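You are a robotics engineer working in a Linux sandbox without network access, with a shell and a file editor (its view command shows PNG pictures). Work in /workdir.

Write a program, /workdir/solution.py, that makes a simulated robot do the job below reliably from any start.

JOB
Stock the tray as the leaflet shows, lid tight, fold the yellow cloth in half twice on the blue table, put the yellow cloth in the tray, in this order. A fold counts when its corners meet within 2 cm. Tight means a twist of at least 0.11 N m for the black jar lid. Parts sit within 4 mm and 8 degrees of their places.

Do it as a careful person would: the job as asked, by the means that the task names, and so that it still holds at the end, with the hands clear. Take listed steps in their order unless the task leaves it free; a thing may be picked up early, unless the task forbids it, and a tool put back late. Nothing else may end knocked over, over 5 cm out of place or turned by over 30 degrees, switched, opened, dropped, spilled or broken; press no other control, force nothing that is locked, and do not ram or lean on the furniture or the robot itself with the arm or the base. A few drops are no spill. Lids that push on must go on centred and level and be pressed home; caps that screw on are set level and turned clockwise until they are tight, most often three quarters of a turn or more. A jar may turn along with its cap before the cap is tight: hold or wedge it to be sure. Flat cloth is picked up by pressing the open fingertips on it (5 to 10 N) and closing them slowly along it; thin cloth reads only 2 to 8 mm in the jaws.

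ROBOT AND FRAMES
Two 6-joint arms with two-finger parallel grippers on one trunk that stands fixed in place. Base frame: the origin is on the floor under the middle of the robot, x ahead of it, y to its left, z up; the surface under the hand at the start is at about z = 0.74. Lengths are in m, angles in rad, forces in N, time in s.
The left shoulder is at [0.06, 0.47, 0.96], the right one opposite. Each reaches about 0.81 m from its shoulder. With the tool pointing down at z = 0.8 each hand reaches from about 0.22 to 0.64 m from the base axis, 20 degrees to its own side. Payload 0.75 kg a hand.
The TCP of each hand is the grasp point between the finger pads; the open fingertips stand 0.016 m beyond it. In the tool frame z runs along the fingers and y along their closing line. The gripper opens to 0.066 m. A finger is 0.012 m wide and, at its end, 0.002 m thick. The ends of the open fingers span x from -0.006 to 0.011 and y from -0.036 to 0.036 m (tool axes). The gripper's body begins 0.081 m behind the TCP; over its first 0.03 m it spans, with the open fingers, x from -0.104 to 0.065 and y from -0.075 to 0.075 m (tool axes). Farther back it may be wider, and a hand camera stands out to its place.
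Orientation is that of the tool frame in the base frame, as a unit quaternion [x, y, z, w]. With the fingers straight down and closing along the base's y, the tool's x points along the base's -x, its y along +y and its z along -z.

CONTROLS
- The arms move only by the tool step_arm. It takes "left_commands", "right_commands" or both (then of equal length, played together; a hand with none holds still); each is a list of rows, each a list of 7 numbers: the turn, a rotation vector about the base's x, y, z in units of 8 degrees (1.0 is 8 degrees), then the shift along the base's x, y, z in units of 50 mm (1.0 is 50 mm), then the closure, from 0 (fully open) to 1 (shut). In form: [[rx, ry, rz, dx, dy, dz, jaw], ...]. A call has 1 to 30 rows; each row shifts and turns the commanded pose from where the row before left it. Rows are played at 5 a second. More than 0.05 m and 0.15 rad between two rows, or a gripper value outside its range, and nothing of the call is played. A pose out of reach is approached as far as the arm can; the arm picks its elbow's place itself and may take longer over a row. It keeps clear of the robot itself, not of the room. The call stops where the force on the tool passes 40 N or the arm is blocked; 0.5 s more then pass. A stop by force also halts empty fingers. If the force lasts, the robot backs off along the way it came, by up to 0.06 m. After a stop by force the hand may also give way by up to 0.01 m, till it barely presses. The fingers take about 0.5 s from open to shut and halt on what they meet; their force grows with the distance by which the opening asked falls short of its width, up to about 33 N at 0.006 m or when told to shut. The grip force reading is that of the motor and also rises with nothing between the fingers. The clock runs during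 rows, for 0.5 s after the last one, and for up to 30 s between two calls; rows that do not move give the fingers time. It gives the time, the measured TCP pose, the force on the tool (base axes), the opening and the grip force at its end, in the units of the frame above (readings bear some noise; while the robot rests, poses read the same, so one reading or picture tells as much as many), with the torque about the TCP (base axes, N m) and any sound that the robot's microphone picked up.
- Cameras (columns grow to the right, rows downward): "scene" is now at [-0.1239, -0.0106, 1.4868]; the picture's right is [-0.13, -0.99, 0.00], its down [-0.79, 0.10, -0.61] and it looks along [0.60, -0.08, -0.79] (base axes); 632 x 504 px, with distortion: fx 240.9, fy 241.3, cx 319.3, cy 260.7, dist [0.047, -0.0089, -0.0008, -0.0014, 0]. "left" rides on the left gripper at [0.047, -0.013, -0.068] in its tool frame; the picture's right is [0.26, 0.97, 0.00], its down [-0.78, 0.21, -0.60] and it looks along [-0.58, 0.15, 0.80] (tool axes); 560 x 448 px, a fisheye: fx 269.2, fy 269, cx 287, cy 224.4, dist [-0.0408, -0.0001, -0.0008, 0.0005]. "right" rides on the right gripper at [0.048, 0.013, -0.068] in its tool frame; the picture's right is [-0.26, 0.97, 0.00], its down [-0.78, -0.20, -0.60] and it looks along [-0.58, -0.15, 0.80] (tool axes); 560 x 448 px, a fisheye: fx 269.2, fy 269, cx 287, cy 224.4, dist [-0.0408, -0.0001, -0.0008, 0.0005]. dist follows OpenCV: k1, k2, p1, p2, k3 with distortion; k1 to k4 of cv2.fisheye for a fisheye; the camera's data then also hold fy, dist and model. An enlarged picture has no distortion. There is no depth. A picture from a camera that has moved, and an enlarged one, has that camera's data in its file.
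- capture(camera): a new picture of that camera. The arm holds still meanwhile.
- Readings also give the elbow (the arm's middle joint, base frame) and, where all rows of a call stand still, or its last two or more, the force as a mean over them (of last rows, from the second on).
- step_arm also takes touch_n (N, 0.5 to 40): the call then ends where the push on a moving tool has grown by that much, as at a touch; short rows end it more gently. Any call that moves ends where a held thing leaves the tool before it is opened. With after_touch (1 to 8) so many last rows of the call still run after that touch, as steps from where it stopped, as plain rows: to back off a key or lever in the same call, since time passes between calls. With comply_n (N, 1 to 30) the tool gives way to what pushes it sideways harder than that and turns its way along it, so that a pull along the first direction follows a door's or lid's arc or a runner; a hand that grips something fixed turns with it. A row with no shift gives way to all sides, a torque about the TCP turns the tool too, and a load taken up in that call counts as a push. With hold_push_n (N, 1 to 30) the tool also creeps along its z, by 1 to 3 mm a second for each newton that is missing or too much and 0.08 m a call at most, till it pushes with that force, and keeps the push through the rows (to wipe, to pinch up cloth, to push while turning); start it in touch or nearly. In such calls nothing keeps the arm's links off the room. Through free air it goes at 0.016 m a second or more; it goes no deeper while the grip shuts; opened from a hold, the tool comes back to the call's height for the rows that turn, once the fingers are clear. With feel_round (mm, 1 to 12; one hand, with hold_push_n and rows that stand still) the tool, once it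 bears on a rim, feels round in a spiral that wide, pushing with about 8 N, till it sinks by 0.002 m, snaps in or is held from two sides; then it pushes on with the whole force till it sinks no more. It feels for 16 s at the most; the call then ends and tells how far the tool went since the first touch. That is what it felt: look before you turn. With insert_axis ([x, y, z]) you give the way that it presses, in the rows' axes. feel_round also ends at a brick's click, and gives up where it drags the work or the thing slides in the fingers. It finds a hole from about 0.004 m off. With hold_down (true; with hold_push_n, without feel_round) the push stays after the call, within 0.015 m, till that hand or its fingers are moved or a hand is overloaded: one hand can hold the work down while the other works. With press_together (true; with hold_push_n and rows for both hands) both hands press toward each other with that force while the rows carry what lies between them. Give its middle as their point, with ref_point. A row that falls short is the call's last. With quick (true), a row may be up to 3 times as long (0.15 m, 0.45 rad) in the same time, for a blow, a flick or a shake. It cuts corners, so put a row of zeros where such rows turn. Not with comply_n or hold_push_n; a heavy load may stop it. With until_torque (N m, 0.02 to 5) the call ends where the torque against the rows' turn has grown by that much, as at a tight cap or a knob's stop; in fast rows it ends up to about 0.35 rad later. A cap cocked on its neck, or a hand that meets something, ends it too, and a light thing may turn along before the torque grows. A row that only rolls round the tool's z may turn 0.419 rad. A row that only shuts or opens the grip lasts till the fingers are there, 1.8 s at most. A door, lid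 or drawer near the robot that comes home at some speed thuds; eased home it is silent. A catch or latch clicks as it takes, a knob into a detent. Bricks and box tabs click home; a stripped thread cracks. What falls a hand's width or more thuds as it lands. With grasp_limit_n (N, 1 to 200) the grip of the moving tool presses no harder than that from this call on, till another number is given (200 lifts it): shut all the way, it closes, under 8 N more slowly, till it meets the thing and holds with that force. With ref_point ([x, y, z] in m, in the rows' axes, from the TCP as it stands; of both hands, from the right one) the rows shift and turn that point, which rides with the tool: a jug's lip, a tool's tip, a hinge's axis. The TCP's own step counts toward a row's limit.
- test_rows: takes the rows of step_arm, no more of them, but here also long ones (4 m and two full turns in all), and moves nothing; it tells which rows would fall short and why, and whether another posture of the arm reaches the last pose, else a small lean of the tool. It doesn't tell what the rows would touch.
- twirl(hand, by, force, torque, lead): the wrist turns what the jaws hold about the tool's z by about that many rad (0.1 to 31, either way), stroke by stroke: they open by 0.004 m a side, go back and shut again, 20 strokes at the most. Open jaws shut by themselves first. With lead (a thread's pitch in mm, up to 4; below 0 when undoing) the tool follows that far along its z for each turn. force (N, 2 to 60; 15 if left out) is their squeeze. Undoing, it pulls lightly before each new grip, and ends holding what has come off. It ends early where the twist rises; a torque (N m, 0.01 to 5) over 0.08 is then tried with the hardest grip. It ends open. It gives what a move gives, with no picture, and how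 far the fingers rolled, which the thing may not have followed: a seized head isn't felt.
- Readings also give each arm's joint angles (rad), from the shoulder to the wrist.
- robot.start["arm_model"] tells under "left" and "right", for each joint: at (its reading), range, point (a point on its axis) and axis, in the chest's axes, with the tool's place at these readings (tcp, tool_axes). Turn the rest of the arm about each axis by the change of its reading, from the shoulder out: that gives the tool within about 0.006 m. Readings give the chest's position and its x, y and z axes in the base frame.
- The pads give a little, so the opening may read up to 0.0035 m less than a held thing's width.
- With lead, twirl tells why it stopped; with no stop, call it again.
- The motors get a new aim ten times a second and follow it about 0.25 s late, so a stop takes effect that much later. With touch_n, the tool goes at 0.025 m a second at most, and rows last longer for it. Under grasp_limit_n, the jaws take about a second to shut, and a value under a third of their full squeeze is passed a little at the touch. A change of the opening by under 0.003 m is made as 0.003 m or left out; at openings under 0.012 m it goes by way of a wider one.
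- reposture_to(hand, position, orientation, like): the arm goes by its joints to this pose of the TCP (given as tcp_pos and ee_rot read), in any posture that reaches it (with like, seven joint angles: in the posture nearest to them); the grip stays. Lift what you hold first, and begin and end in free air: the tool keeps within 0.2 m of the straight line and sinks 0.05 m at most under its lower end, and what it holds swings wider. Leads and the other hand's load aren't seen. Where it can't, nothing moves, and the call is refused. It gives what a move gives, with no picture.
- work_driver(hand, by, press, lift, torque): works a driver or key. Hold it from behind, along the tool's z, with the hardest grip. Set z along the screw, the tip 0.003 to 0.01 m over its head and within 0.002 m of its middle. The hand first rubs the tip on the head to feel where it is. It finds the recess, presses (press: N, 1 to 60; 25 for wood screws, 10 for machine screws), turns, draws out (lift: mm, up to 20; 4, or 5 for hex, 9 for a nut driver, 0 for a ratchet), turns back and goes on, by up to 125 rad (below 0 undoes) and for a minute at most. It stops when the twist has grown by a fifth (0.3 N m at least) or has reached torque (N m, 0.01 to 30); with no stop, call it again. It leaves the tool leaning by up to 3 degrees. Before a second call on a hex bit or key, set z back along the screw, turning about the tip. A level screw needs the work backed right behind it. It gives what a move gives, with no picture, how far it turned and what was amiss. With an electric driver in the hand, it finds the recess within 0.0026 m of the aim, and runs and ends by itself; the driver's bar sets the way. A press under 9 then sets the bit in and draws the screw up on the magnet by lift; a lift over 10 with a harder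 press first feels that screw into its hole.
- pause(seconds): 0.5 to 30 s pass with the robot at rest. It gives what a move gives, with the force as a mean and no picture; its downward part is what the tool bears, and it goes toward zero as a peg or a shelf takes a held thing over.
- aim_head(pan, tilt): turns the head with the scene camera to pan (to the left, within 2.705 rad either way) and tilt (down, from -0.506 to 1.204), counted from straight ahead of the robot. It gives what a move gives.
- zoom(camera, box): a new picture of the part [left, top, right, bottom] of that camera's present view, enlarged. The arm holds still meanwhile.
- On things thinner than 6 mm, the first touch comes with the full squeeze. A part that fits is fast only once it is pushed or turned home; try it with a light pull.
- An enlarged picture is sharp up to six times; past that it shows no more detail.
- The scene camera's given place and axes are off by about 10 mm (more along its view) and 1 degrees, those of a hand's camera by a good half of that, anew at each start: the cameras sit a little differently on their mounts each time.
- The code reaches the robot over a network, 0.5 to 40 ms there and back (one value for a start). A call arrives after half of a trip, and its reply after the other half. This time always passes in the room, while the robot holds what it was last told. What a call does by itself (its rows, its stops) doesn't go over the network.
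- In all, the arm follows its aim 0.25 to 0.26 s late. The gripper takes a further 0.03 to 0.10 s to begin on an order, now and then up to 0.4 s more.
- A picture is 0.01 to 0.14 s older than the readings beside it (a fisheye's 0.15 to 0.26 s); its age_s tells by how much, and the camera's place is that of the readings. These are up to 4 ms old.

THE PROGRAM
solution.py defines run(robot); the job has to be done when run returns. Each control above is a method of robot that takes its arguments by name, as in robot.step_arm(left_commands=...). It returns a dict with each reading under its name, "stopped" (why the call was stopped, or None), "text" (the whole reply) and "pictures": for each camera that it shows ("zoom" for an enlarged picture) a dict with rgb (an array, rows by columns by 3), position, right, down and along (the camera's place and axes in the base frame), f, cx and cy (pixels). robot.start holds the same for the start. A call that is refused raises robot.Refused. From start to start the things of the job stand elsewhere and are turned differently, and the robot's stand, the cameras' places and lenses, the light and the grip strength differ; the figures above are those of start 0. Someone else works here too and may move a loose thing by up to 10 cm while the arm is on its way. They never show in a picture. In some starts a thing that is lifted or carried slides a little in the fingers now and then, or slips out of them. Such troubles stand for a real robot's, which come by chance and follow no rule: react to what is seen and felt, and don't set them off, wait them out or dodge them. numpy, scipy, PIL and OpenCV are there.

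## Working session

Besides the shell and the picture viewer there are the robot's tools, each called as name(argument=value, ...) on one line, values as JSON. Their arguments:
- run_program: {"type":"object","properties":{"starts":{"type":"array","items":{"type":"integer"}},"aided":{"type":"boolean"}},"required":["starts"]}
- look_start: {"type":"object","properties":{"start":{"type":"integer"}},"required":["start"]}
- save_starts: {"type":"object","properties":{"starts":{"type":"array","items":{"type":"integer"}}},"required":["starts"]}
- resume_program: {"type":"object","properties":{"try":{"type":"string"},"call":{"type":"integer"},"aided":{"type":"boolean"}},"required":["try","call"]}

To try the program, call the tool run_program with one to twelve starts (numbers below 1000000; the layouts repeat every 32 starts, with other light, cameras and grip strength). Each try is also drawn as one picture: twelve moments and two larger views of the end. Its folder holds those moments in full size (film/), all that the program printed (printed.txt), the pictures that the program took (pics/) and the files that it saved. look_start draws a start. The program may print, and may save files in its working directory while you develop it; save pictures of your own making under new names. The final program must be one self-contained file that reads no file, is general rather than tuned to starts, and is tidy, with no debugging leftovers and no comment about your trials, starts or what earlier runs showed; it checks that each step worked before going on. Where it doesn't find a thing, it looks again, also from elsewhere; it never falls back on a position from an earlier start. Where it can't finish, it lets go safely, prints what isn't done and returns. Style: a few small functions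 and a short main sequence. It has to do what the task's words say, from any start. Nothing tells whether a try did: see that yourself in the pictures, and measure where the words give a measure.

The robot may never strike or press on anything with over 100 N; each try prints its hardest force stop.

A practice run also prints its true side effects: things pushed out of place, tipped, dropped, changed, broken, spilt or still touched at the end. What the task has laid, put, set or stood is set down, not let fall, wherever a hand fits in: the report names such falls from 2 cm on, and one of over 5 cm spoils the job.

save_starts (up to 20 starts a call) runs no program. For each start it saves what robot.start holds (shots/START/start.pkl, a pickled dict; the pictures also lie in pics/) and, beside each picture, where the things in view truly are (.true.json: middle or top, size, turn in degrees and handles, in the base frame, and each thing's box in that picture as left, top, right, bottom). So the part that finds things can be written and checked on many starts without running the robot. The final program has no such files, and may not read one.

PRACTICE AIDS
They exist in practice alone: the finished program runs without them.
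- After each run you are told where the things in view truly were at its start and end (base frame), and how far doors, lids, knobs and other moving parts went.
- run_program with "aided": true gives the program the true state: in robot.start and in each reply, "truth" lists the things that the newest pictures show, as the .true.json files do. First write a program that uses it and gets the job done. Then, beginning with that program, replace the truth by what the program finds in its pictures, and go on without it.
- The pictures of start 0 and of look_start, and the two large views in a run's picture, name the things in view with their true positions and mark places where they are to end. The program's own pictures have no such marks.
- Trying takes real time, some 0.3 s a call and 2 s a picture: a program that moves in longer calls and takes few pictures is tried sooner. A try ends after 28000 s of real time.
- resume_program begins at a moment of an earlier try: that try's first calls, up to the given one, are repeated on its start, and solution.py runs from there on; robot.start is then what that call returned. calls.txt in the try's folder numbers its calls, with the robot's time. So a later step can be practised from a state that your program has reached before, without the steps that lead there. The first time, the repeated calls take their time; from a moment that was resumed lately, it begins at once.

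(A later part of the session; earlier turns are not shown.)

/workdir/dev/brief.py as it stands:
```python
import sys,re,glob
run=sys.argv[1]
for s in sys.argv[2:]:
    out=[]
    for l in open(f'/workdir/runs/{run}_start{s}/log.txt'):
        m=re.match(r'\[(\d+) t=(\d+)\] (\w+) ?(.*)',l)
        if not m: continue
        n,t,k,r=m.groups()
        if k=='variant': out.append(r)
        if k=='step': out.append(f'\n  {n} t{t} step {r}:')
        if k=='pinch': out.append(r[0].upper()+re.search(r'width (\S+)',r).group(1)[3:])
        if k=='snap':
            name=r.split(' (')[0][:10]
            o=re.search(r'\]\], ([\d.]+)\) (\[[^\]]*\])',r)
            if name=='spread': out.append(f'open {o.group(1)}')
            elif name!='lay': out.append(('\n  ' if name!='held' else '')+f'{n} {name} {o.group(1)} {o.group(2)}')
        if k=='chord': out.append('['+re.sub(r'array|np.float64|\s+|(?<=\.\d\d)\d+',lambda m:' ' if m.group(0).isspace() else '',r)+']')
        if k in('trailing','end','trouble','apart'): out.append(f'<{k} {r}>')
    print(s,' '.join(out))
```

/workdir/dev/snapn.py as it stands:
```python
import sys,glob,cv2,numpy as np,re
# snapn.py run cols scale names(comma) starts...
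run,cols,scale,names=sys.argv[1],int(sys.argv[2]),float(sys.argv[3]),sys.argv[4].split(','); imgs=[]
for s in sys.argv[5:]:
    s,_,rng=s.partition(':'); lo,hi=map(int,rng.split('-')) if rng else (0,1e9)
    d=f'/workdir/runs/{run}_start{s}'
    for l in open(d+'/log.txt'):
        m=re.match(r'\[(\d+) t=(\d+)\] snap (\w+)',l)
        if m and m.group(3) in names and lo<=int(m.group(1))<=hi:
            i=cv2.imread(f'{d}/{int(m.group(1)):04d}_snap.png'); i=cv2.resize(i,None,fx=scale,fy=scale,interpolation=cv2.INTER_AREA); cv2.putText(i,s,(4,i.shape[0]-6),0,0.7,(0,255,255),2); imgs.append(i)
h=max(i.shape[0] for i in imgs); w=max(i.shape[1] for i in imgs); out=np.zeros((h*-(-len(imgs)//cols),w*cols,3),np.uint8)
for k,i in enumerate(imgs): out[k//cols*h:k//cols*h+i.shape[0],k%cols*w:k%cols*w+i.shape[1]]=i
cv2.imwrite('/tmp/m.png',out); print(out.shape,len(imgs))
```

run_program(starts=[0,1,2,3,4,5,6,7,8,9,18,22], aided=true)

```text
start 0: the program ran to its end; ended at 452 s after 309 calls; force stops 0; side effects: trial jar on the floor; trial lid on the floor; trial stick on the floor; trial spray on the floor; trial roller broken; compress cloth is still touched; picture: runs/022_start0/film.png
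truly, at the start (base frame, m): white tester jar middle [0.428, 0.024, 0.766], turned -115.0 degrees; tester spray middle [0.358, 0.119, 0.779], turned 15.0 degrees; orange roll-on middle [0.615, 0.052, 0.775], turned -66.0 degrees; massage stick middle [0.475, -0.083, 0.749], turned -88.0 degrees; black jar lid middle [0.501, 0.01, 0.747], turned -99.0 degrees; yellow cloth middle [0.541, 0.269, 0.758], its own corners [[0.503, 0.198, 0.741], [0.442, 0.336, 0.742], [0.588, 0.251, 0.767], [0.619, 0.146, 0.741]], 29% lying open; blue table top [0.546, 0.018, 0.74], turned 90.0 degrees; tray top [0.416, -0.282, 0.746], turned -90.0 degrees; wooden tray middle [0.45, -0.282, 0.755], turned -90.0 degrees; red coupling middle [0.516, 0.572, 0.748], turned 90.0 degrees
truly, at the end (base frame, m): white tester jar middle [0.31, 0.664, 0.022], turned 148.0 degrees; tester spray middle [0.323, 0.265, 0.015], turned -44.0 degrees; orange roll-on middle [-8.434, 3.434, -59.974], turned -93.0 degrees; massage stick middle [0.433, -0.087, 0.01], turned -175.0 degrees; yellow cloth middle [0.342, 0.075, 0.744], its own corners [[0.273, -0.084, 0.748], [0.266, 0.231, 0.751], [0.268, 0.224, 0.753], [0.277, -0.079, 0.753]], 49% lying open; tray top [0.416, -0.282, 0.746], turned -90.0 degrees; wooden tray middle [0.45, -0.282, 0.755], turned -90.0 degrees; tray leaflet middle [0.736, -0.2, 0.873], turned -89.0 degrees
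truly, parts that move: gift box inner wall turns from 90 (shut) to 0 (open) degrees: -0 at the start, -0 to -0 on the way, -0 at the end; gift box right front ear turns from 90 (shut) to 0 (open) degrees: -0 at the start, -0 to -0 on the way, -0 at the end; gift box wall top turns from 90 (shut) to 0 (open) degrees: -0 at the start, -0 to -0 on the way, -0 at the end; gift box front wall turns from 90 (shut) to 0 (open) degrees: -0 at the start, -0 to -0 on the way, -0 at the end
no hold

start 1: the program ran to its end; ended at 397 s after 280 calls; force stops 0; side effects: trial jar on the floor; trial lid on the floor; trial spray on the floor; trial roller broken; compress cloth is still touched; picture: runs/022_start1/film.png
truly, at the start (base frame, m): white tester jar middle [0.428, 0.22, 0.766], turned 163.0 degrees; tester spray middle [0.39, 0.119, 0.779], turned -48.0 degrees; orange roll-on middle [0.472, 0.031, 0.775], turned -25.0 degrees; massage stick middle [0.454, -0.083, 0.749], turned -62.0 degrees; black jar lid middle [0.347, 0.009, 0.747], turned 91.0 degrees; yellow cloth middle [0.548, 0.353, 0.757], its own corners [[0.504, 0.285, 0.741], [0.478, 0.408, 0.769], [0.589, 0.332, 0.768], [0.615, 0.229, 0.742]], 28% lying open; blue table top [0.546, 0.018, 0.74], turned 90.0 degrees; tray top [0.416, -0.282, 0.746], turned -90.0 degrees; wooden tray middle [0.45, -0.282, 0.755], turned -90.0 degrees
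truly, at the end (base frame, m): white tester jar middle [0.526, 0.421, 0.022], turned -71.0 degrees; orange roll-on middle [-8.448, 3.442, -59.966], turned -25.0 degrees; massage stick middle [0.194, -0.118, 0.055], turned -55.0 degrees; yellow cloth middle [0.491, 0.073, 0.747], its own corners [[0.315, 0.098, 0.742], [0.568, 0.257, 0.775], [0.438, 0.084, 0.741], [0.5, -0.114, 0.747]], 57% lying open; blue table top [0.546, 0.018, 0.74], turned 90.0 degrees; tray top [0.416, -0.282, 0.746], turned -90.0 degrees; red coupling middle [0.516, 0.572, 0.748], turned 90.0 degrees; yellow plug middle [0.624, 0.573, 0.746], turned 90.0 degrees; spray carton middle [0.346, -0.56, 0.756], turned -6.0 degrees; soap middle [0.461, -0.56, 0.75], turned -6.0 degrees; nozzle stand middle [0.776, 0.57, 0.853], turned -90.0 degrees; wooden tray middle [0.45, -0.282, 0.755], turned -90.0 degrees; balm tin middle [0.551, -0.565, 0.749], turned -90.0 degrees; gift box inner wall middle [0.446, -0.673, 0.741], turned to -0.0 degrees (shut 90.0, open 0.0); gift box right front ear middle [0.326, -0.726, 0.741], turned to -0.0 degrees (shut 90.0, open 0.0); blue coupling middle [0.461, 0.672, 0.748], turned 90.0 degrees
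truly, parts that move: gift box inner wall turns from 90 (shut) to 0 (open) degrees: -0 at the start, -0 to -0 on the way, -0 at the end; gift box right front ear turns from 90 (shut) to 0 (open) degrees: -0 at the start, -0 to -0 on the way, -0 at the end; gift box wall top turns from 90 (shut) to 0 (open) degrees: -0 at the start, -0 to -0 on the way, -0 at the end; gift box front wall turns from 90 (shut) to 0 (open) degrees: -0 at the start, -0 to -0 on the way, -0 at the end
practice time is up

start 2: the program ran to its end; ended at 404 s after 267 calls; force stops 1, the hardest at 40 N; side effects: trial stick on the floor; trial spray on the floor; trial roller broken; compress cloth is still touched; picture: runs/022_start2/film.png
truly, at the start (base frame, m): white tester jar middle [0.544, 0.084, 0.766], turned 114.0 degrees; tester spray middle [0.508, 0.185, 0.779], turned 75.0 degrees; orange roll-on middle [0.28, 0.043, 0.775], turned -27.0 degrees; massage stick middle [0.412, -0.047, 0.749], turned -74.0 degrees; black jar lid middle [0.459, 0.07, 0.747], turned -119.0 degrees; yellow cloth middle [0.57, 0.298, 0.758], its own corners [[0.517, 0.238, 0.741], [0.494, 0.38, 0.742], [0.631, 0.268, 0.755], [0.627, 0.163, 0.741]], 28% lying open; blue table top [0.546, 0.018, 0.74], turned 90.0 degrees; tray top [0.416, -0.282, 0.746], turned -90.0 degrees; wooden tray middle [0.45, -0.282, 0.755], turned -90.0 degrees; tray leaflet middle [0.746, -0.186, 0.873], turned -91.0 degrees
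truly, at the end (base frame, m): white tester jar middle [0.164, 0.149, 0.068], turned 22.0 degrees; orange roll-on middle [-8.45, 3.45, -59.965], turned -27.0 degrees; yellow cloth middle [0.499, -0.003, 0.747], its own corners [[0.409, -0.165, 0.78], [0.622, -0.101, 0.761], [0.589, 0.193, 0.758], [0.312, 0.089, 0.75]], 80% lying open; blue table top [0.546, 0.018, 0.74], turned 90.0 degrees; tray top [0.416, -0.282, 0.746], turned -90.0 degrees; spray carton middle [0.346, -0.56, 0.756], turned -6.0 degrees; soap middle [0.461, -0.56, 0.75], turned -6.0 degrees; red coupling middle [0.516, 0.572, 0.748], turned 90.0 degrees; wooden tray middle [0.45, -0.282, 0.755], turned -90.0 degrees; tray leaflet middle [0.746, -0.186, 0.873], turned -91.0 degrees; gift box inner wall middle [0.446, -0.673, 0.741], turned to -0.0 degrees (shut 90.0, open 0.0); balm tin middle [0.551, -0.565, 0.749], turned -90.0 degrees; gift box right front ear middle [0.325, -0.726, 0.741], turned to -0.0 degrees (shut 90.0, open 0.0); nozzle stand middle [0.776, 0.57, 0.853], turned -90.0 degrees; gift box wall top middle [0.446, -0.7, 0.741], turned to -0.0 degrees (shut 90.0, open 0.0); gift box front wall middle [0.446, -0.728, 0.741], turned to -0.0 degrees (shut 90.0, open 0.0)
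truly, parts that move: gift box inner wall turns from 90 (shut) to 0 (open) degrees: -0 at the start, -0 to -0 on the way, -0 at the end; gift box right front ear turns from 90 (shut) to 0 (open) degrees: -0 at the start, -0 to -0 on the way, -0 at the end; gift box wall top turns from 90 (shut) to 0 (open) degrees: -0 at the start, -0 to -0 on the way, -0 at the end; gift box front wall turns from 90 (shut) to 0 (open) degrees: -0 at the start, -0 to -0 on the way, -0 at the end
practice time is up

start 3: the program ran to its end; ended at 394 s after 261 calls; force stops 0; side effects: trial jar on the floor; trial lid on the floor; trial stick on the floor; trial spray on the floor; trial roller on the floor; picture: runs/022_start3/film.png
truly, at the start (base frame, m): white tester jar middle [0.498, 0.133, 0.766], turned 73.0 degrees; tester spray middle [0.442, 0.022, 0.779], turned -59.0 degrees; orange roll-on middle [0.492, -0.109, 0.775], turned 145.0 degrees; massage stick middle [0.376, -0.092, 0.749], turned -107.0 degrees; black jar lid middle [0.315, 0.026, 0.747], turned -125.0 degrees; yellow cloth middle [0.529, 0.352, 0.758], its own corners [[0.484, 0.29, 0.741], [0.429, 0.433, 0.753], [0.563, 0.338, 0.778], [0.616, 0.258, 0.743]], 29% lying open; blue table top [0.546, 0.018, 0.74], turned 90.0 degrees; tray top [0.416, -0.282, 0.746], turned -90.0 degrees; wooden tray middle [0.45, -0.282, 0.755], turned -90.0 degrees; tray leaflet middle [0.739, -0.124, 0.873], turned -89.0 degrees
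truly, at the end (base frame, m): black jar lid middle [0.15, 0.214, 0.007], turned 167.0 degrees; yellow cloth middle [0.42, -0.068, 0.751], its own corners [[0.317, 0.013, 0.741], [0.322, -0.01, 0.742], [0.354, -0.142, 0.742], [0.49, -0.098, 0.743]], 34% lying open; blue table top [0.546, 0.018, 0.74], turned 90.0 degrees; tray top [0.416, -0.282, 0.746], turned -90.0 degrees; red coupling middle [0.516, 0.572, 0.748], turned 90.0 degrees; yellow plug middle [0.624, 0.573, 0.746], turned 90.0 degrees; spray carton middle [0.346, -0.56, 0.756], turned -6.0 degrees; soap middle [0.461, -0.56, 0.75], turned -6.0 degrees; nozzle stand middle [0.776, 0.57, 0.853], turned -90.0 degrees; wooden tray middle [0.45, -0.282, 0.755], turned -90.0 degrees; gift box inner wall middle [0.446, -0.673, 0.741], turned to -0.0 degrees (shut 90.0, open 0.0); gift box right front ear middle [0.325, -0.726, 0.741], turned to -0.0 degrees (shut 90.0, open 0.0); balm tin middle [0.551, -0.565, 0.749], turned -90.0 degrees; blue coupling middle [0.461, 0.672, 0.748], turned 90.0 degrees; gift box wall top middle [0.446, -0.7, 0.741], turned to -0.0 degrees (shut 90.0, open 0.0); gift box front wall middle [0.446, -0.728, 0.741], turned to -0.0 degrees (shut 90.0, open 0.0)
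truly, parts that move: gift box inner wall turns from 90 (shut) to 0 (open) degrees: -0 at the start, -0 to -0 on the way, -0 at the end; gift box right front ear turns from 90 (shut) to 0 (open) degrees: -0 at the start, -0 to -0 on the way, -0 at the end; gift box wall top turns from 90 (shut) to 0 (open) degrees: -0 at the start, -0 to -0 on the way, -0 at the end; gift box front wall turns from 90 (shut) to 0 (open) degrees: -0 at the start, -0 to -0 on the way, -0 at the end
practice time is up

start 4: the program ran to its end; ended at 413 s after 296 calls; force stops 0; side effects: trial jar on the floor; trial lid on the floor; trial spray on the floor; trial roller broken; compress cloth is still touched; picture: runs/022_start4/film.png
truly, at the start (base frame, m): white tester jar middle [0.551, -0.107, 0.766], turned 162.0 degrees; tester spray middle [0.302, 0.171, 0.779], turned -117.0 degrees; orange roll-on middle [0.328, 0.053, 0.775], turned 97.0 degrees; massage stick middle [0.358, -0.083, 0.749], turned -127.0 degrees; black jar lid middle [0.455, 0.05, 0.747], turned 119.0 degrees; yellow cloth middle [0.563, 0.325, 0.756], its own corners [[0.498, 0.278, 0.741], [0.511, 0.428, 0.742], [0.619, 0.298, 0.756], [0.587, 0.2, 0.741]], 31% lying open; blue table top [0.546, 0.018, 0.74], turned 90.0 degrees; tray top [0.416, -0.282, 0.746], turned -90.0 degrees; wooden tray middle [0.45, -0.282, 0.755], turned -90.0 degrees; tray leaflet middle [0.732, -0.202, 0.873], turned -90.0 degrees
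truly, at the end (base frame, m): white tester jar middle [0.144, -0.671, 0.022], turned -42.0 degrees; orange roll-on middle [-8.455, 3.444, -59.965], turned 99.0 degrees; massage stick middle [0.186, 0.028, 0.055], turned 17.0 degrees; black jar lid middle [0.224, 0.178, 0.009], turned 163.0 degrees; yellow cloth middle [0.457, 0.104, 0.754], its own corners [[0.428, 0.136, 0.742], [0.541, 0.258, 0.773], [0.421, 0.051, 0.742], [0.371, 0.003, 0.747]], 31% lying open; blue table top [0.546, 0.018, 0.74], turned 90.0 degrees; tray top [0.416, -0.282, 0.746], turned -90.0 degrees; spray carton middle [0.346, -0.56, 0.756], turned -6.0 degrees; red coupling middle [0.516, 0.572, 0.748], turned 90.0 degrees; soap middle [0.461, -0.56, 0.75], turned -6.0 degrees; wooden tray middle [0.45, -0.282, 0.755], turned -90.0 degrees; nozzle stand middle [0.776, 0.57, 0.853], turned -90.0 degrees; balm tin middle [0.551, -0.565, 0.749], turned -90.0 degrees; gift box inner wall middle [0.446, -0.673, 0.741], turned to -0.0 degrees (shut 90.0, open 0.0); gift box right front ear middle [0.326, -0.726, 0.741], turned to -0.0 degrees (shut 90.0, open 0.0); gift box wall top middle [0.446, -0.7, 0.741], turned to -0.0 degrees (shut 90.0, open 0.0)
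truly, parts that move: gift box inner wall turns from 90 (shut) to 0 (open) degrees: -0 at the start, -0 to -0 on the way, -0 at the end; gift box right front ear turns from 90 (shut) to 0 (open) degrees: -0 at the start, -0 to -0 on the way, -0 at the end; gift box wall top turns from 90 (shut) to 0 (open) degrees: -0 at the start, -0 to -0 on the way, -0 at the end; gift box front wall turns from 90 (shut) to 0 (open) degrees: -0 at the start, -0 to -0 on the way, -0 at the end
practice time is up

start 5: the program ran to its end; ended at 405 s after 276 calls; force stops 0; side effects: trial jar on the floor; trial lid on the floor; trial spray on the floor; trial roller broken; picture: runs/022_start5/film.png
truly, at the start (base frame, m): white tester jar middle [0.507, 0.015, 0.766], turned 103.0 degrees; tester spray middle [0.508, 0.206, 0.779], turned -122.0 degrees; orange roll-on middle [0.418, -0.022, 0.775], turned 173.0 degrees; massage stick middle [0.405, 0.033, 0.749], turned -100.0 degrees; black jar lid middle [0.341, 0.144, 0.747], turned -74.0 degrees; yellow cloth middle [0.585, 0.425, 0.758], its own corners [[0.574, 0.35, 0.741], [0.493, 0.452, 0.766], [0.609, 0.419, 0.78], [0.707, 0.349, 0.742]], 26% lying open; blue table top [0.546, 0.118, 0.74], turned 90.0 degrees; tray top [0.416, -0.182, 0.746], turned -90.0 degrees; wooden tray middle [0.45, -0.182, 0.755], turned -90.0 degrees; red coupling middle [0.516, 0.672, 0.748], turned 90.0 degrees
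truly, at the end (base frame, m): white tester jar middle [0.141, 0.336, 0.026], turned 22.0 degrees; orange roll-on middle [-8.447, 3.555, -59.965], turned 172.0 degrees; massage stick middle [0.126, 0.164, 0.055], turned 79.0 degrees; black jar lid middle [0.208, 0.252, 0.023], turned -167.0 degrees; yellow cloth middle [0.424, 0.041, 0.748], its own corners [[0.415, 0.054, 0.741], [0.256, -0.003, 0.76], [0.288, 0.062, 0.742], [0.473, 0.081, 0.753]], 33% lying open; blue table top [0.546, 0.118, 0.74], turned 90.0 degrees; tray top [0.416, -0.182, 0.746], turned -90.0 degrees; red coupling middle [0.516, 0.672, 0.748], turned 90.0 degrees; yellow plug middle [0.624, 0.673, 0.746], turned 90.0 degrees; spray carton middle [0.346, -0.46, 0.756], turned -6.0 degrees; soap middle [0.461, -0.46, 0.75], turned -6.0 degrees; nozzle stand middle [0.776, 0.67, 0.853], turned -90.0 degrees; gift box right front ear middle [0.325, -0.626, 0.741], turned to -0.0 degrees (shut 90.0, open 0.0); gift box inner wall middle [0.446, -0.573, 0.741], turned to -0.0 degrees (shut 90.0, open 0.0); gift box wall top middle [0.446, -0.6, 0.741], turned to -0.0 degrees (shut 90.0, open 0.0); gift box front wall middle [0.446, -0.628, 0.741], turned to -0.0 degrees (shut 90.0, open 0.0)
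truly, parts that move: gift box right front ear turns from 90 (shut) to 0 (open) degrees: -0 at the start, -0 to -0 on the way, -0 at the end; gift box inner wall turns from 90 (shut) to 0 (open) degrees: -0 at the start, -0 to -0 on the way, -0 at the end; gift box wall top turns from 90 (shut) to 0 (open) degrees: -0 at the start, -0 to -0 on the way, -0 at the end; gift box front wall turns from 90 (shut) to 0 (open) degrees: -0 at the start, -0 to -0 on the way, -0 at the end; gift box right side turns from 90 (shut) to 0 (open) degrees: 0 at the start, 0 to 0 on the way, 0 at the end
practice time is up

start 6: the program ran to its end; ended at 390 s after 259 calls; force stops 0; side effects: trial jar on the floor; trial spray on the floor; trial roller broken; compress cloth is still touched; picture: runs/022_start6/film.png
truly, at the start (base frame, m): white tester jar middle [0.568, -0.085, 0.766], turned 90.0 degrees; tester spray middle [0.434, 0.092, 0.779], turned -26.0 degrees; orange roll-on middle [0.378, 0.063, 0.775], turned 120.0 degrees; massage stick middle [0.479, -0.067, 0.749], turned -75.0 degrees; black jar lid middle [0.475, 0.018, 0.747], turned -103.0 degrees; yellow cloth middle [0.518, 0.277, 0.756], its own corners [[0.502, 0.188, 0.743], [0.412, 0.301, 0.765], [0.566, 0.277, 0.767], [0.656, 0.215, 0.742]], 31% lying open; blue table top [0.546, 0.018, 0.74], turned 90.0 degrees; tray top [0.416, -0.282, 0.746], turned -90.0 degrees; wooden tray middle [0.45, -0.282, 0.755], turned -90.0 degrees
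truly, at the end (base frame, m): white tester jar middle [0.1, -0.716, 0.022], turned -176.0 degrees; orange roll-on middle [-8.457, 3.443, -59.966], turned 127.0 degrees; massage stick middle [0.142, -0.072, 0.055], turned -24.0 degrees; black jar lid middle [-0.572, 0.162, 0.023], turned -154.0 degrees; yellow cloth middle [0.479, 0.019, 0.747], its own corners [[0.58, 0.147, 0.761], [0.396, 0.042, 0.741], [0.301, -0.108, 0.744], [0.592, -0.118, 0.76]], 61% lying open; blue table top [0.546, 0.018, 0.74], turned 90.0 degrees; tray top [0.416, -0.282, 0.746], turned -90.0 degrees; spray carton middle [0.346, -0.56, 0.756], turned -6.0 degrees; soap middle [0.461, -0.56, 0.75], turned -6.0 degrees; tray leaflet middle [0.727, -0.194, 0.873], turned -89.0 degrees; wooden tray middle [0.45, -0.282, 0.755], turned -90.0 degrees; gift box inner wall middle [0.446, -0.673, 0.741], turned to -0.0 degrees (shut 90.0, open 0.0); balm tin middle [0.551, -0.565, 0.749], turned -90.0 degrees; gift box right front ear middle [0.326, -0.726, 0.741], turned to -0.0 degrees (shut 90.0, open 0.0); gift box wall top middle [0.446, -0.7, 0.741], turned to -0.0 degrees (shut 90.0, open 0.0); red coupling middle [0.516, 0.572, 0.748], turned 90.0 degrees
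truly, parts that move: gift box inner wall turns from 90 (shut) to 0 (open) degrees: -0 at the start, -0 to -0 on the way, -0 at the end; gift box right front ear turns from 90 (shut) to 0 (open) degrees: -0 at the start, -0 to -0 on the way, -0 at the end; gift box wall top turns from 90 (shut) to 0 (open) degrees: -0 at the start, -0 to -0 on the way, -0 at the end; gift box front wall turns from 90 (shut) to 0 (open) degrees: -0 at the start, -0 to -0 on the way, -0 at the end
practice time is up

start 7: the program ran to its end; ended at 285 s after 201 calls; force stops 0; side effects: trial jar on the floor; trial lid on the floor; trial stick on the floor; trial spray on the floor; trial roller broken; compress cloth is still touched; picture: runs/022_start7/film.png
truly, at the start (base frame, m): white tester jar middle [0.506, -0.073, 0.766], turned -52.0 degrees; tester spray middle [0.513, 0.01, 0.779], turned -72.0 degrees; orange roll-on middle [0.417, 0.1, 0.775], turned 151.0 degrees; massage stick middle [0.414, -0.114, 0.749], turned -78.0 degrees; black jar lid middle [0.638, 0.079, 0.747], turned -127.0 degrees; yellow cloth middle [0.512, 0.324, 0.758], its own corners [[0.459, 0.263, 0.741], [0.446, 0.414, 0.742], [0.565, 0.296, 0.762], [0.548, 0.196, 0.741]], 26% lying open; tray top [0.416, -0.282, 0.746], turned -90.0 degrees; wooden tray middle [0.45, -0.282, 0.755], turned -90.0 degrees; tray leaflet middle [0.741, -0.202, 0.873], turned -90.0 degrees
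truly, at the end (base frame, m): white tester jar middle [0.429, -0.402, 0.022], turned 36.0 degrees; orange roll-on middle [-8.455, 3.444, -59.965], turned 156.0 degrees; massage stick middle [0.384, -0.257, 0.01], turned 135.0 degrees; black jar lid middle [0.306, 0.031, 0.007], turned -51.0 degrees; yellow cloth middle [0.399, -0.07, 0.768], its own corners [[0.277, 0.045, 0.741], [0.234, -0.082, 0.736], [0.425, -0.089, 0.753], [0.509, 0.034, 0.848]], 48% lying open; blue table top [0.546, 0.018, 0.74], turned 90.0 degrees; tray top [0.416, -0.282, 0.746], turned -90.0 degrees; wooden tray middle [0.45, -0.282, 0.755], turned -90.0 degrees; tray leaflet middle [0.741, -0.202, 0.873], turned -90.0 degrees
truly, parts that move: gift box inner wall turns from 90 (shut) to 0 (open) degrees: -0 at the start, -0 to -0 on the way, -0 at the end; gift box right front ear turns from 90 (shut) to 0 (open) degrees: -0 at the start, -0 to -0 on the way, -0 at the end; gift box wall top turns from 90 (shut) to 0 (open) degrees: -0 at the start, -0 to -0 on the way, -0 at the end; gift box front wall turns from 90 (shut) to 0 (open) degrees: -0 at the start, -0 to -0 on the way, -0 at the end
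second fold rejected

start 8: the program ran to its end; ended at 466 s after 342 calls; force stops 0; side effects: trial jar on the floor; trial lid on the floor; trial stick on the floor; trial spray on the floor; trial roller broken; compress cloth is still touched; picture: runs/022_start8/film.png
truly, at the start (base frame, m): white tester jar middle [0.502, 0.214, 0.766], turned 130.0 degrees; tester spray middle [0.611, 0.081, 0.779], turned 102.0 degrees; orange roll-on middle [0.343, 0.042, 0.775], turned -9.0 degrees; massage stick middle [0.431, 0.026, 0.749], turned -119.0 degrees; black jar lid middle [0.538, 0.003, 0.747], turned -108.0 degrees; yellow cloth middle [0.587, 0.379, 0.758], its own corners [[0.549, 0.308, 0.741], [0.5, 0.455, 0.741], [0.642, 0.381, 0.771], [0.644, 0.257, 0.741]], 30% lying open; blue table top [0.596, 0.068, 0.74], turned 90.0 degrees; tray top [0.466, -0.232, 0.746], turned -90.0 degrees; wooden tray middle [0.5, -0.232, 0.755], turned -90.0 degrees
truly, at the end (base frame, m): white tester jar middle [0.247, 0.146, 0.029], turned 131.0 degrees; tester spray middle [0.339, 0.092, 0.015], turned 60.0 degrees; orange roll-on middle [-8.401, 3.497, -59.965], turned -9.0 degrees; black jar lid middle [0.222, 0.201, 0.009], turned 151.0 degrees; yellow cloth middle [0.465, -0.021, 0.772], its own corners [[0.304, 0.005, 0.747], [0.346, 0.086, 0.741], [0.558, 0.073, 0.865], [0.515, -0.096, 0.786]], 42% lying open; blue table top [0.596, 0.068, 0.74], turned 90.0 degrees; tray top [0.467, -0.232, 0.746], turned -90.0 degrees; wooden tray middle [0.501, -0.232, 0.755], turned -90.0 degrees; tray leaflet middle [0.794, -0.162, 0.873], turned -89.0 degrees
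truly, parts that move: gift box right front ear turns from 90 (shut) to 0 (open) degrees: -0 at the start, -0 to -0 on the way, -0 at the end; gift box inner wall turns from 90 (shut) to 0 (open) degrees: -0 at the start, -0 to -0 on the way, -0 at the end; gift box wall top turns from 90 (shut) to 0 (open) degrees: -0 at the start, -0 to -0 on the way, -0 at the end; gift box front wall turns from 90 (shut) to 0 (open) degrees: -0 at the start, -0 to -0 on the way, -0 at the end
second fold rejected

start 9: the program ran to its end; ended at 372 s after 262 calls; force stops 0; side effects: trial lid on the floor; trial stick on the floor; trial spray on the floor; trial roller on the floor; picture: runs/022_start9/film.png
truly, at the start (base frame, m): white tester jar middle [0.433, 0.078, 0.766], turned -57.0 degrees; tester spray middle [0.511, -0.054, 0.779], turned 33.0 degrees; orange roll-on middle [0.507, 0.097, 0.775], turned 170.0 degrees; massage stick middle [0.355, -0.115, 0.749], turned -87.0 degrees; black jar lid middle [0.35, -0.015, 0.747], turned -45.0 degrees; yellow cloth middle [0.519, 0.363, 0.757], its own corners [[0.469, 0.302, 0.741], [0.438, 0.446, 0.742], [0.581, 0.344, 0.768], [0.581, 0.221, 0.741]], 32% lying open; blue table top [0.546, 0.018, 0.74], turned 90.0 degrees; tray top [0.416, -0.282, 0.746], turned -90.0 degrees; wooden tray middle [0.45, -0.282, 0.755], turned -90.0 degrees; tray leaflet middle [0.733, -0.19, 0.873], turned -93.0 degrees
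truly, at the end (base frame, m): white tester jar middle [0.44, 0.016, 0.762], turned 117.0 degrees; tester spray middle [0.211, -0.453, 0.015], turned -1.0 degrees; orange roll-on middle [0.467, 0.276, 0.01], turned 97.0 degrees; massage stick middle [0.174, -0.268, 0.01], turned -44.0 degrees; black jar lid middle [0.259, -0.186, 0.007], turned 149.0 degrees; yellow cloth middle [0.405, -0.239, 0.755], its own corners [[0.328, -0.206, 0.75], [0.399, -0.12, 0.75], [0.402, -0.115, 0.741], [0.326, -0.22, 0.764]], 30% lying open; blue table top [0.546, 0.018, 0.74], turned 90.0 degrees; tray top [0.416, -0.282, 0.746], turned -90.0 degrees; spray carton middle [0.346, -0.56, 0.756], turned -6.0 degrees; soap middle [0.461, -0.56, 0.75], turned -6.0 degrees; wooden tray middle [0.45, -0.282, 0.755], turned -90.0 degrees; red coupling middle [0.516, 0.572, 0.748], turned 90.0 degrees; blue coupling middle [0.461, 0.672, 0.748], turned 90.0 degrees; balm tin middle [0.551, -0.565, 0.749], turned -90.0 degrees; gift box inner wall middle [0.446, -0.673, 0.741], turned to -0.0 degrees (shut 90.0, open 0.0); gift box right front ear middle [0.326, -0.726, 0.741], turned to -0.0 degrees (shut 90.0, open 0.0)
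truly, parts that move: gift box inner wall turns from 90 (shut) to 0 (open) degrees: -0 at the start, -0 to -0 on the way, -0 at the end; gift box right front ear turns from 90 (shut) to 0 (open) degrees: -0 at the start, -0 to -0 on the way, -0 at the end; gift box wall top turns from 90 (shut) to 0 (open) degrees: -0 at the start, -0 to -0 on the way, -0 at the end; gift box front wall turns from 90 (shut) to 0 (open) degrees: -0 at the start, -0 to -0 on the way, -0 at the end

start 18: the program ran to its end; ended at 361 s after 259 calls; force stops 0; side effects: trial lid on the floor; trial stick on the floor; trial spray on the floor; trial roller broken; compress cloth is still touched; picture: runs/022_start18/film.png
truly, at the start (base frame, m): white tester jar middle [0.57, 0.025, 0.766], turned -174.0 degrees; tester spray middle [0.495, -0.16, 0.779], turned -116.0 degrees; orange roll-on middle [0.379, -0.088, 0.775], turned 86.0 degrees; massage stick middle [0.412, -0.151, 0.749], turned -123.0 degrees; black jar lid middle [0.521, -0.062, 0.747], turned -28.0 degrees; yellow cloth middle [0.515, 0.242, 0.757], its own corners [[0.45, 0.182, 0.741], [0.457, 0.339, 0.743], [0.566, 0.229, 0.756], [0.565, 0.132, 0.741]], 29% lying open; blue table top [0.546, -0.032, 0.74], turned 90.0 degrees; tray top [0.416, -0.332, 0.746], turned -90.0 degrees
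truly, at the end (base frame, m): white tester jar middle [0.586, -0.025, 0.766], turned -179.0 degrees; tester spray middle [0.326, -0.235, 0.015], turned -124.0 degrees; orange roll-on middle [-8.45, 3.4, -59.965], turned 85.0 degrees; massage stick middle [0.46, -0.166, 0.01], turned -98.0 degrees; black jar lid middle [0.223, -0.157, 0.01], turned -155.0 degrees; yellow cloth middle [0.405, -0.089, 0.766], its own corners [[0.23, -0.114, 0.739], [0.284, 0.017, 0.741], [0.513, 0.023, 0.864], [0.428, -0.131, 0.755]], 48% lying open; blue table top [0.546, -0.032, 0.74], turned 90.0 degrees; tray top [0.416, -0.332, 0.746], turned -90.0 degrees; wooden tray middle [0.45, -0.332, 0.755], turned -90.0 degrees; tray leaflet middle [0.74, -0.267, 0.873], turned -90.0 degrees
truly, parts that move: gift box inner wall turns from 90 (shut) to 0 (open) degrees: -0 at the start, -0 to -0 on the way, -0 at the end
second fold rejected

start 22: the program ran to its end; ended at 448 s after 304 calls; force stops 0; side effects: trial jar on the floor; trial lid on the floor; trial stick on the floor; trial spray on the floor; trial roller broken; picture: runs/022_start22/film.png
truly, at the start (base frame, m): white tester jar middle [0.499, 0.01, 0.766], turned -136.0 degrees; tester spray middle [0.444, 0.144, 0.779], turned 176.0 degrees; orange roll-on middle [0.545, 0.153, 0.775], turned -170.0 degrees; massage stick middle [0.435, -0.09, 0.749], turned -56.0 degrees; black jar lid middle [0.576, -0.104, 0.747], turned -17.0 degrees; yellow cloth middle [0.602, 0.344, 0.757], its own corners [[0.551, 0.283, 0.741], [0.54, 0.451, 0.746], [0.644, 0.32, 0.76], [0.657, 0.205, 0.741]], 30% lying open; blue table top [0.596, 0.018, 0.74], turned 90.0 degrees; tray top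 [0.466, -0.282, 0.746], turned -90.0 degrees
truly, at the end (base frame, m): white tester jar middle [0.253, 0.121, 0.022], turned 161.0 degrees; tester spray middle [0.596, 0.267, 0.015], turned 156.0 degrees; orange roll-on middle [-8.394, 3.447, -59.966], turned -169.0 degrees; massage stick middle [0.156, -0.154, 0.01], turned -49.0 degrees; black jar lid middle [0.202, -0.21, 0.007], turned -88.0 degrees; yellow cloth middle [0.395, -0.077, 0.748], its own corners [[0.337, 0.026, 0.741], [0.311, -0.041, 0.746], [0.403, -0.108, 0.746], [0.311, -0.002, 0.755]], 28% lying open; blue table top [0.596, 0.018, 0.74], turned 90.0 degrees; tray top [0.466, -0.282, 0.746], turned -90.0 degrees; spray carton middle [0.396, -0.56, 0.756], turned -6.0 degrees; soap middle [0.511, -0.56, 0.75], turned -6.0 degrees; wooden tray middle [0.5, -0.282, 0.755], turned -90.0 degrees; gift box right front ear middle [0.375, -0.726, 0.741], turned to -0.0 degrees (shut 90.0, open 0.0); red coupling middle [0.566, 0.572, 0.748], turned 90.0 degrees; gift box inner wall middle [0.496, -0.673, 0.741], turned to -0.0 degrees (shut 90.0, open 0.0); blue coupling middle [0.511, 0.672, 0.748], turned 90.0 degrees
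truly, parts that move: gift box right front ear turns from 90 (shut) to 0 (open) degrees: -0 at the start, -0 to -0 on the way, -0 at the end; gift box inner wall turns from 90 (shut) to 0 (open) degrees: -0 at the start, -0 to -0 on the way, -0 at the end; gift box wall top turns from 90 (shut) to 0 (open) degrees: -0 at the start, -0 to -0 on the way, -0 at the end; gift box front wall turns from 90 (shut) to 0 (open) degrees: -0 at the start, -0 to -0 on the way, -0 at the end
no hold
```

```bash
cd /workdir; python3 dev/brief.py 022 0 1 2 3 4 5 | cut -c1-330
```

```text
0 {'inset': 0.013, 'height': 0.08} {1: 0.02, 2: 0.03, 4: 0.046} open 0.29 
  76 t118 step 0.3 end 0.159 0.009 -158: [11 None None] L022 open 0.38 
  94 t144 step 0.37 end 0.221 0.041 144: [7.3 [None, ([0.44, 0.00, 0.74 ])] ((1.11), (0.83))] R018 <apart 0.2522903850562114 0.2522903850562114 28> open 0.8 
  114 t174 step 0.8 end 0.226 0.008 179: [4.4 [None, ([ 0.58, -0.12, 0.74 ])] ((1.61), (1.53))] R017 <apart 0.25442089946120866 0.25442089946120866 1> open 0.88 
  135 t206 step 0.88 end 0.283 0.006 -180: [3.9 [([0.28, 0.13, 0.74 ]), ([ 0.28, -0.12 , 0.74])] ((2.94), (0.0))] L02 R016 <apart 0.2502671262532445 0.2502671262532445 1> open 0.85 
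  169 t254 step 0.88 end 0.281 0.005 174: [3.2 [([0.30, 0.16, 0.74 ]), ([ 0.27, -0.08, 0.74 ])] ((0.66), (0.48))] L023 R02 <apart 0.2523900766848248 0.2523900766848248 6> open 0.87 
  204 t299 step 0.9 end 0.284 0.003 -178: L025 open 0.39 
  223 t331 step 0.39 end 0.173 0.046 -140: [4.0 [None, ([ 0.45, -0.00, 0.74 ])] ((0.31), (0.11))] R023 <apart 0.2615654269193406 0.2615654269193406 28> open 0.92 
  244 t364 step 0.96 end 0.315 0.01 176: L016 R02 <apart 0.2775413878753324 0.2815413878753324 5> <trailing 1 0.317 0.008 -179 0.261> 278 held 0.51 [310, 9, 293, 17, 304, 300] 
  283 fold1 0.51 [311, 8, 299, 8, 304, 306] <end 0.161 0.007 -91 0.499> R09 L <trouble no hold> 309 held 0.49 [315, 8, 303, 8, 308, 310]
1 {'inset': 0.013, 'height': 0.08} {1: 0.02, 2: 0.03, 4: 0.046} open 0.28 
  76 t109 step 0.28 end 0.161 0.017 -174: [11 None None] L017 open 0.37 
  94 t136 step 0.38 end 0.17 0.02 -142: [11 None None] L023 open 0.33 
  114 t167 step 0.33 end 0.086 0.013 -154: [10.3 [None, ([0.34, 0.08, 0.74 ])] (1, (5.81))] R017 <apart 0.24138645239762796 0.24138645239762796 54> open 0.51 
  137 t204 step 0.54 end 0.209 0.025 166: [9.0 [([ 0.32, -0.03, 0.74 ]), ([ 0.56, -0.08 , 0.74 ])] ((0.24), (2.68))] L02 R026 <apart 0.2085463428210945 0.2085463428210945 -78> open 0.63 
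  174 t253 step 0.64 end 0.202 0.004 174: [8.1 [([0.31, 0.19, 0.74 ]), ([0.28, 0.00, 0.74 ])] ((0.51), (2.68))] L02 R open 0.69 
  203 t292 step 0.63 end 0.185 0.01 176: [4.2 [None, ([ 0.50, -0.05, 0.74])] ((1.01), 3)] R02 <apart 0.2902005512787864 0.2902005512787864 -41> open 0.45 
  225 t322 step 0.49 end 0.337 0.026 140: L L017 open 0.48 
  258 t366 step 0.49 end 0.273 0.034 172: [7.3 [None, ([ 0.41, -0.06, 0.74])] ((5.20), 3)] R023 <apart 0.3249456702493762 0.3249456702493762 28> <trouble practice time is up> 280 held 0.57 [301, 219, 208, 281, 124, 378]
2 {'inset': 0.013, 'height': 0.06} {1: 0.02, 2: 0.03, 4: 0.036} open 0.28 
  77 t118 step 0.29 end 0.15 0.008 -174: [11 None None] L023 open 0.38 
  95 t144 step 0.41 end 0.192 0.013 -171: [3.6 [None, ([ 0.48, -0.07, 0.74])] ((1.23), 3)] R027 <apart 0.3109234656210609 0.3109234656210609 16> open 0.55 
  116 t174 step 0.57 end 0.315 0.02 -140: [4.4 [None, ([ 0.44, -0.06, 0.74])] ((1.73), 3)] R02 <apart 0.31169783599212225 0.31169783599212225 17> open 0.47 
  137 t208 step 0.52 end 0.292 0.018 140: [5.8 [None, ([0.37, 0.06, 0.74 ])] ((2.23), (0.18))] R open 0.48 
  152 t227 step 0.52 end 0.29 0.021 140: [6.4 [None, ([0.37, 0.07, 0.74 ])] ((2.73), (0.18))] R023 <apart 0.25987842097151714 0.25987842097151714 40> open 0.74 
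  173 t260 step 0.76 end 0.214 0.007 180: L L016 open 0.3 
  205 t306 step 0.32 end 0.09 0.022 -170: [11 None None] L027 open 0.3 
  224 t337 step 0.3 end 0.145 0.027 -168: [4.6 [None, ([0.46, 0.01, 0.74 ])] ((0.53), (0.47))] R027 <apart 0.2513654312245046 0.2513654312245046 29> open 0.84 
  245 t368 step 0.84 end 0.251 0.006 -176: [3.9 [None, ([0.27, 0.08, 0.74 ])] ((1.03), (3.79))] R023 <apart 0.296240101279751 0.296240101279751 80> <trouble practice time is up> 267 held 0.8 [223, 296, 296, 274, 401, 364]
3 {'inset': 0.013, 'height': 0.08} {1: 0.02, 2: 0.024, 4: 0.036} open 0.29 
  80 t131 step 0.29 end 0.129 0.026 177: [11 None None] L025 open 0.4 
  97 t156 step 0.41 end 0.223 0.036 -174: [8.3 [None, ([ 0.46 , -0.04, 0.74])] ((2.94), 3)] R02 <apart 0.293980128782265 0.293980128782265 25> open 0.49 
  118 t188 step 0.53 end 0.279 0.046 -149: [6.8 [None, ([0.35, 0.09, 0.74 ])] ((3.44), (0.02))] R open 0.49 
  133 t208 step 0.53 end 0.281 0.046 -149: [6.7 [None, ([0.35, 0.10, 0.74 ])] ((3.94), (0.10))] R023 <apart 0.250865162748015 0.250865162748015 53> open 0.75 
  153 t242 step 0.74 end 0.21 0.021 -176: [5.2 [([ 0.30, -0.12, 0.74 ]), ([ 0.61, -0.11, 0.74 ])] ((0.01), (1.47))] L02 R025 <apart 0.27921168280205827 0.27921168280205827 -93> open 0.94 
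  188 t292 step 0.95 end 0.316 0.011 175: L006 R017 <apart 0.28764854664703143 0.29164854664703144 5> <trailing 1 0.207 0.001 180 0.278> open 0.45 
  223 t340 step 0.44 end 0.213 0.015 -178: [8.2 [None, ([ 0.25, -0.05 , 0.74])] (3, 3)] R023 <apart 0.42992117758421444 0.34 48> open 0.34 
  245 t375 step 0.34 end 0.16 0.007 174: [5.2 [None, ([ 0.31, -0.07, 0.74])] (3.5, 3)] R <trouble practice time is up> 261 held 0.34 [24, 136, 143, 206, 159, 190]
4 {'inset': 0.013, 'height': 0.08} {1: 0.02, 2: 0.024, 4: 0.036} open 0.31 
  77 t115 step 0.31 end 0.201 0.033 174: [11 None None] L023 open 0.37 
  95 t141 step 0.39 end 0.19 0.035 174: [10.9 [None, ([0.35, 0.08, 0.74 ])] ((1.53), (6.34))] R open 0.29 
  110 t161 step 0.3 end 0.198 0.03 172: [10.0 [None, ([ 0.36 , -0.04, 0.74 ])] ((2.03), (0.55))] R011 <apart 0.3324302440689703 0.3324302440689703 30> open 0.34 
  131 t195 step 0.37 end 0.287 0.036 140: [10.7 [None, ([0.38, 0.04 , 0.74 ])] ((2.53), (2.71))] R024 <apart 0.2614579488578545 0.2614579488578545 43> open 0.79 
  153 t227 step 0.82 end 0.314 0.015 178: L014 R open 0.8 
  181 t263 step 0.73 end 0.296 0.038 179: [6.6 [([0.57, 0.22, 0.74 ]), ([ 0.55, -0.07 , 0.74 ])] ((5.33), (0.36))] L077 R017 <apart 0.2540451875472084 0.2540451875472084 -1> open 0.81 
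  216 t309 step 0.83 end 0.317 0.02 -180: [4.3 [([0.31, 0.16, 0.74 ]), ([ 0.31, -0.10, 0.74 ])] ((0.14), (4.81))] L019 R open 0.81 
  245 t343 step 0.73 end 0.306 0.038 -178: [5.7 [None, ([ 0.31, -0.10, 0.74 ])] ((0.64), (5.43))] R open 0.81 
  260 t361 step 0.73 end 0.304 0.037 -179: [6.2 [None, ([ 0.31, -0.09, 0.74 ])] ((1.14), (4.69))] R open 0.81 
  275 t379 step 0.73 end 0.301 0.037 -180: L028 <trouble practice time is up> 296 held 0.31 [169, 241, 69, 145, 85, 308]
5 {'inset': 0.013, 'height': 0.06} {1: 0.02, 2: 0.03, 4: 0.036} open 0.26 
  77 t122 step 0.26 end 0.149 0.036 -160: [11 None None] L02 open 0.37 
  94 t148 step 0.36 end 0.077 0.015 -140: [7.4 [None, ([0.38, 0.08, 0.74])] ((1.52), 3)] R016 <apart 0.3032448778347038 0.3032448778347038 38> open 0.83 
  114 t178 step 0.85 end 0.294 0.026 -153: [4.8 [([0.27, 0.21, 0.74 ]), ([0.38, 0.00, 0.74 ])] ((0.34), (3.42))] L016 R open 0.84 
  143 t212 step 0.66 end 0.246 0.017 -158: [6.3 [None, ([0.38, 0.00 , 0.74 ])] ((0.84), (2.94))] R02 <apart 0.24551951648119444 0.24551951648119444 -26> open 0.97 
  163 t242 step 0.98 end 0.317 0.002 -177: L open 0.98 
  179 t262 step 0.97 end 0.317 0.003 -176: L008 R016 <apart 0.2996508805445208 0.298 -3> <trailing 1 0.139 0.022 -180 0.269> open 0.32 
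  213 t307 step 0.28 end 0.085 0.03 152: [8.2 [None, ([ 0.30, -0.00, 0.74])] (3, 3)] R023 <apart 0.40751856932426345 0.34 44> open 0.28 
  234 t341 step 0.26 end 0.058 0.005 176: [6.0 [None, ([0.31 , 0.04, 0.74])] (3.5, 3)] R02 <apart 0.3984547811874208 0.34 37> open 0.33 
  254 t371 step 0.31 end 0.195 0.04 -180: [6.7 [None, ([0.30, 0.00, 0.74])] (4.0, 3)] R031 <apart 0.44062954375522606 0.34 32> <trouble practice time is up> 276 held 0.33 [170, 75, 186, 65, 127, 233]
```

```bash
cd /workdir; python3 dev/snapn.py 022 7 0.42 spread,lay,held,fold1 1 2
```

```text
(1272, 1855, 3) 37
```

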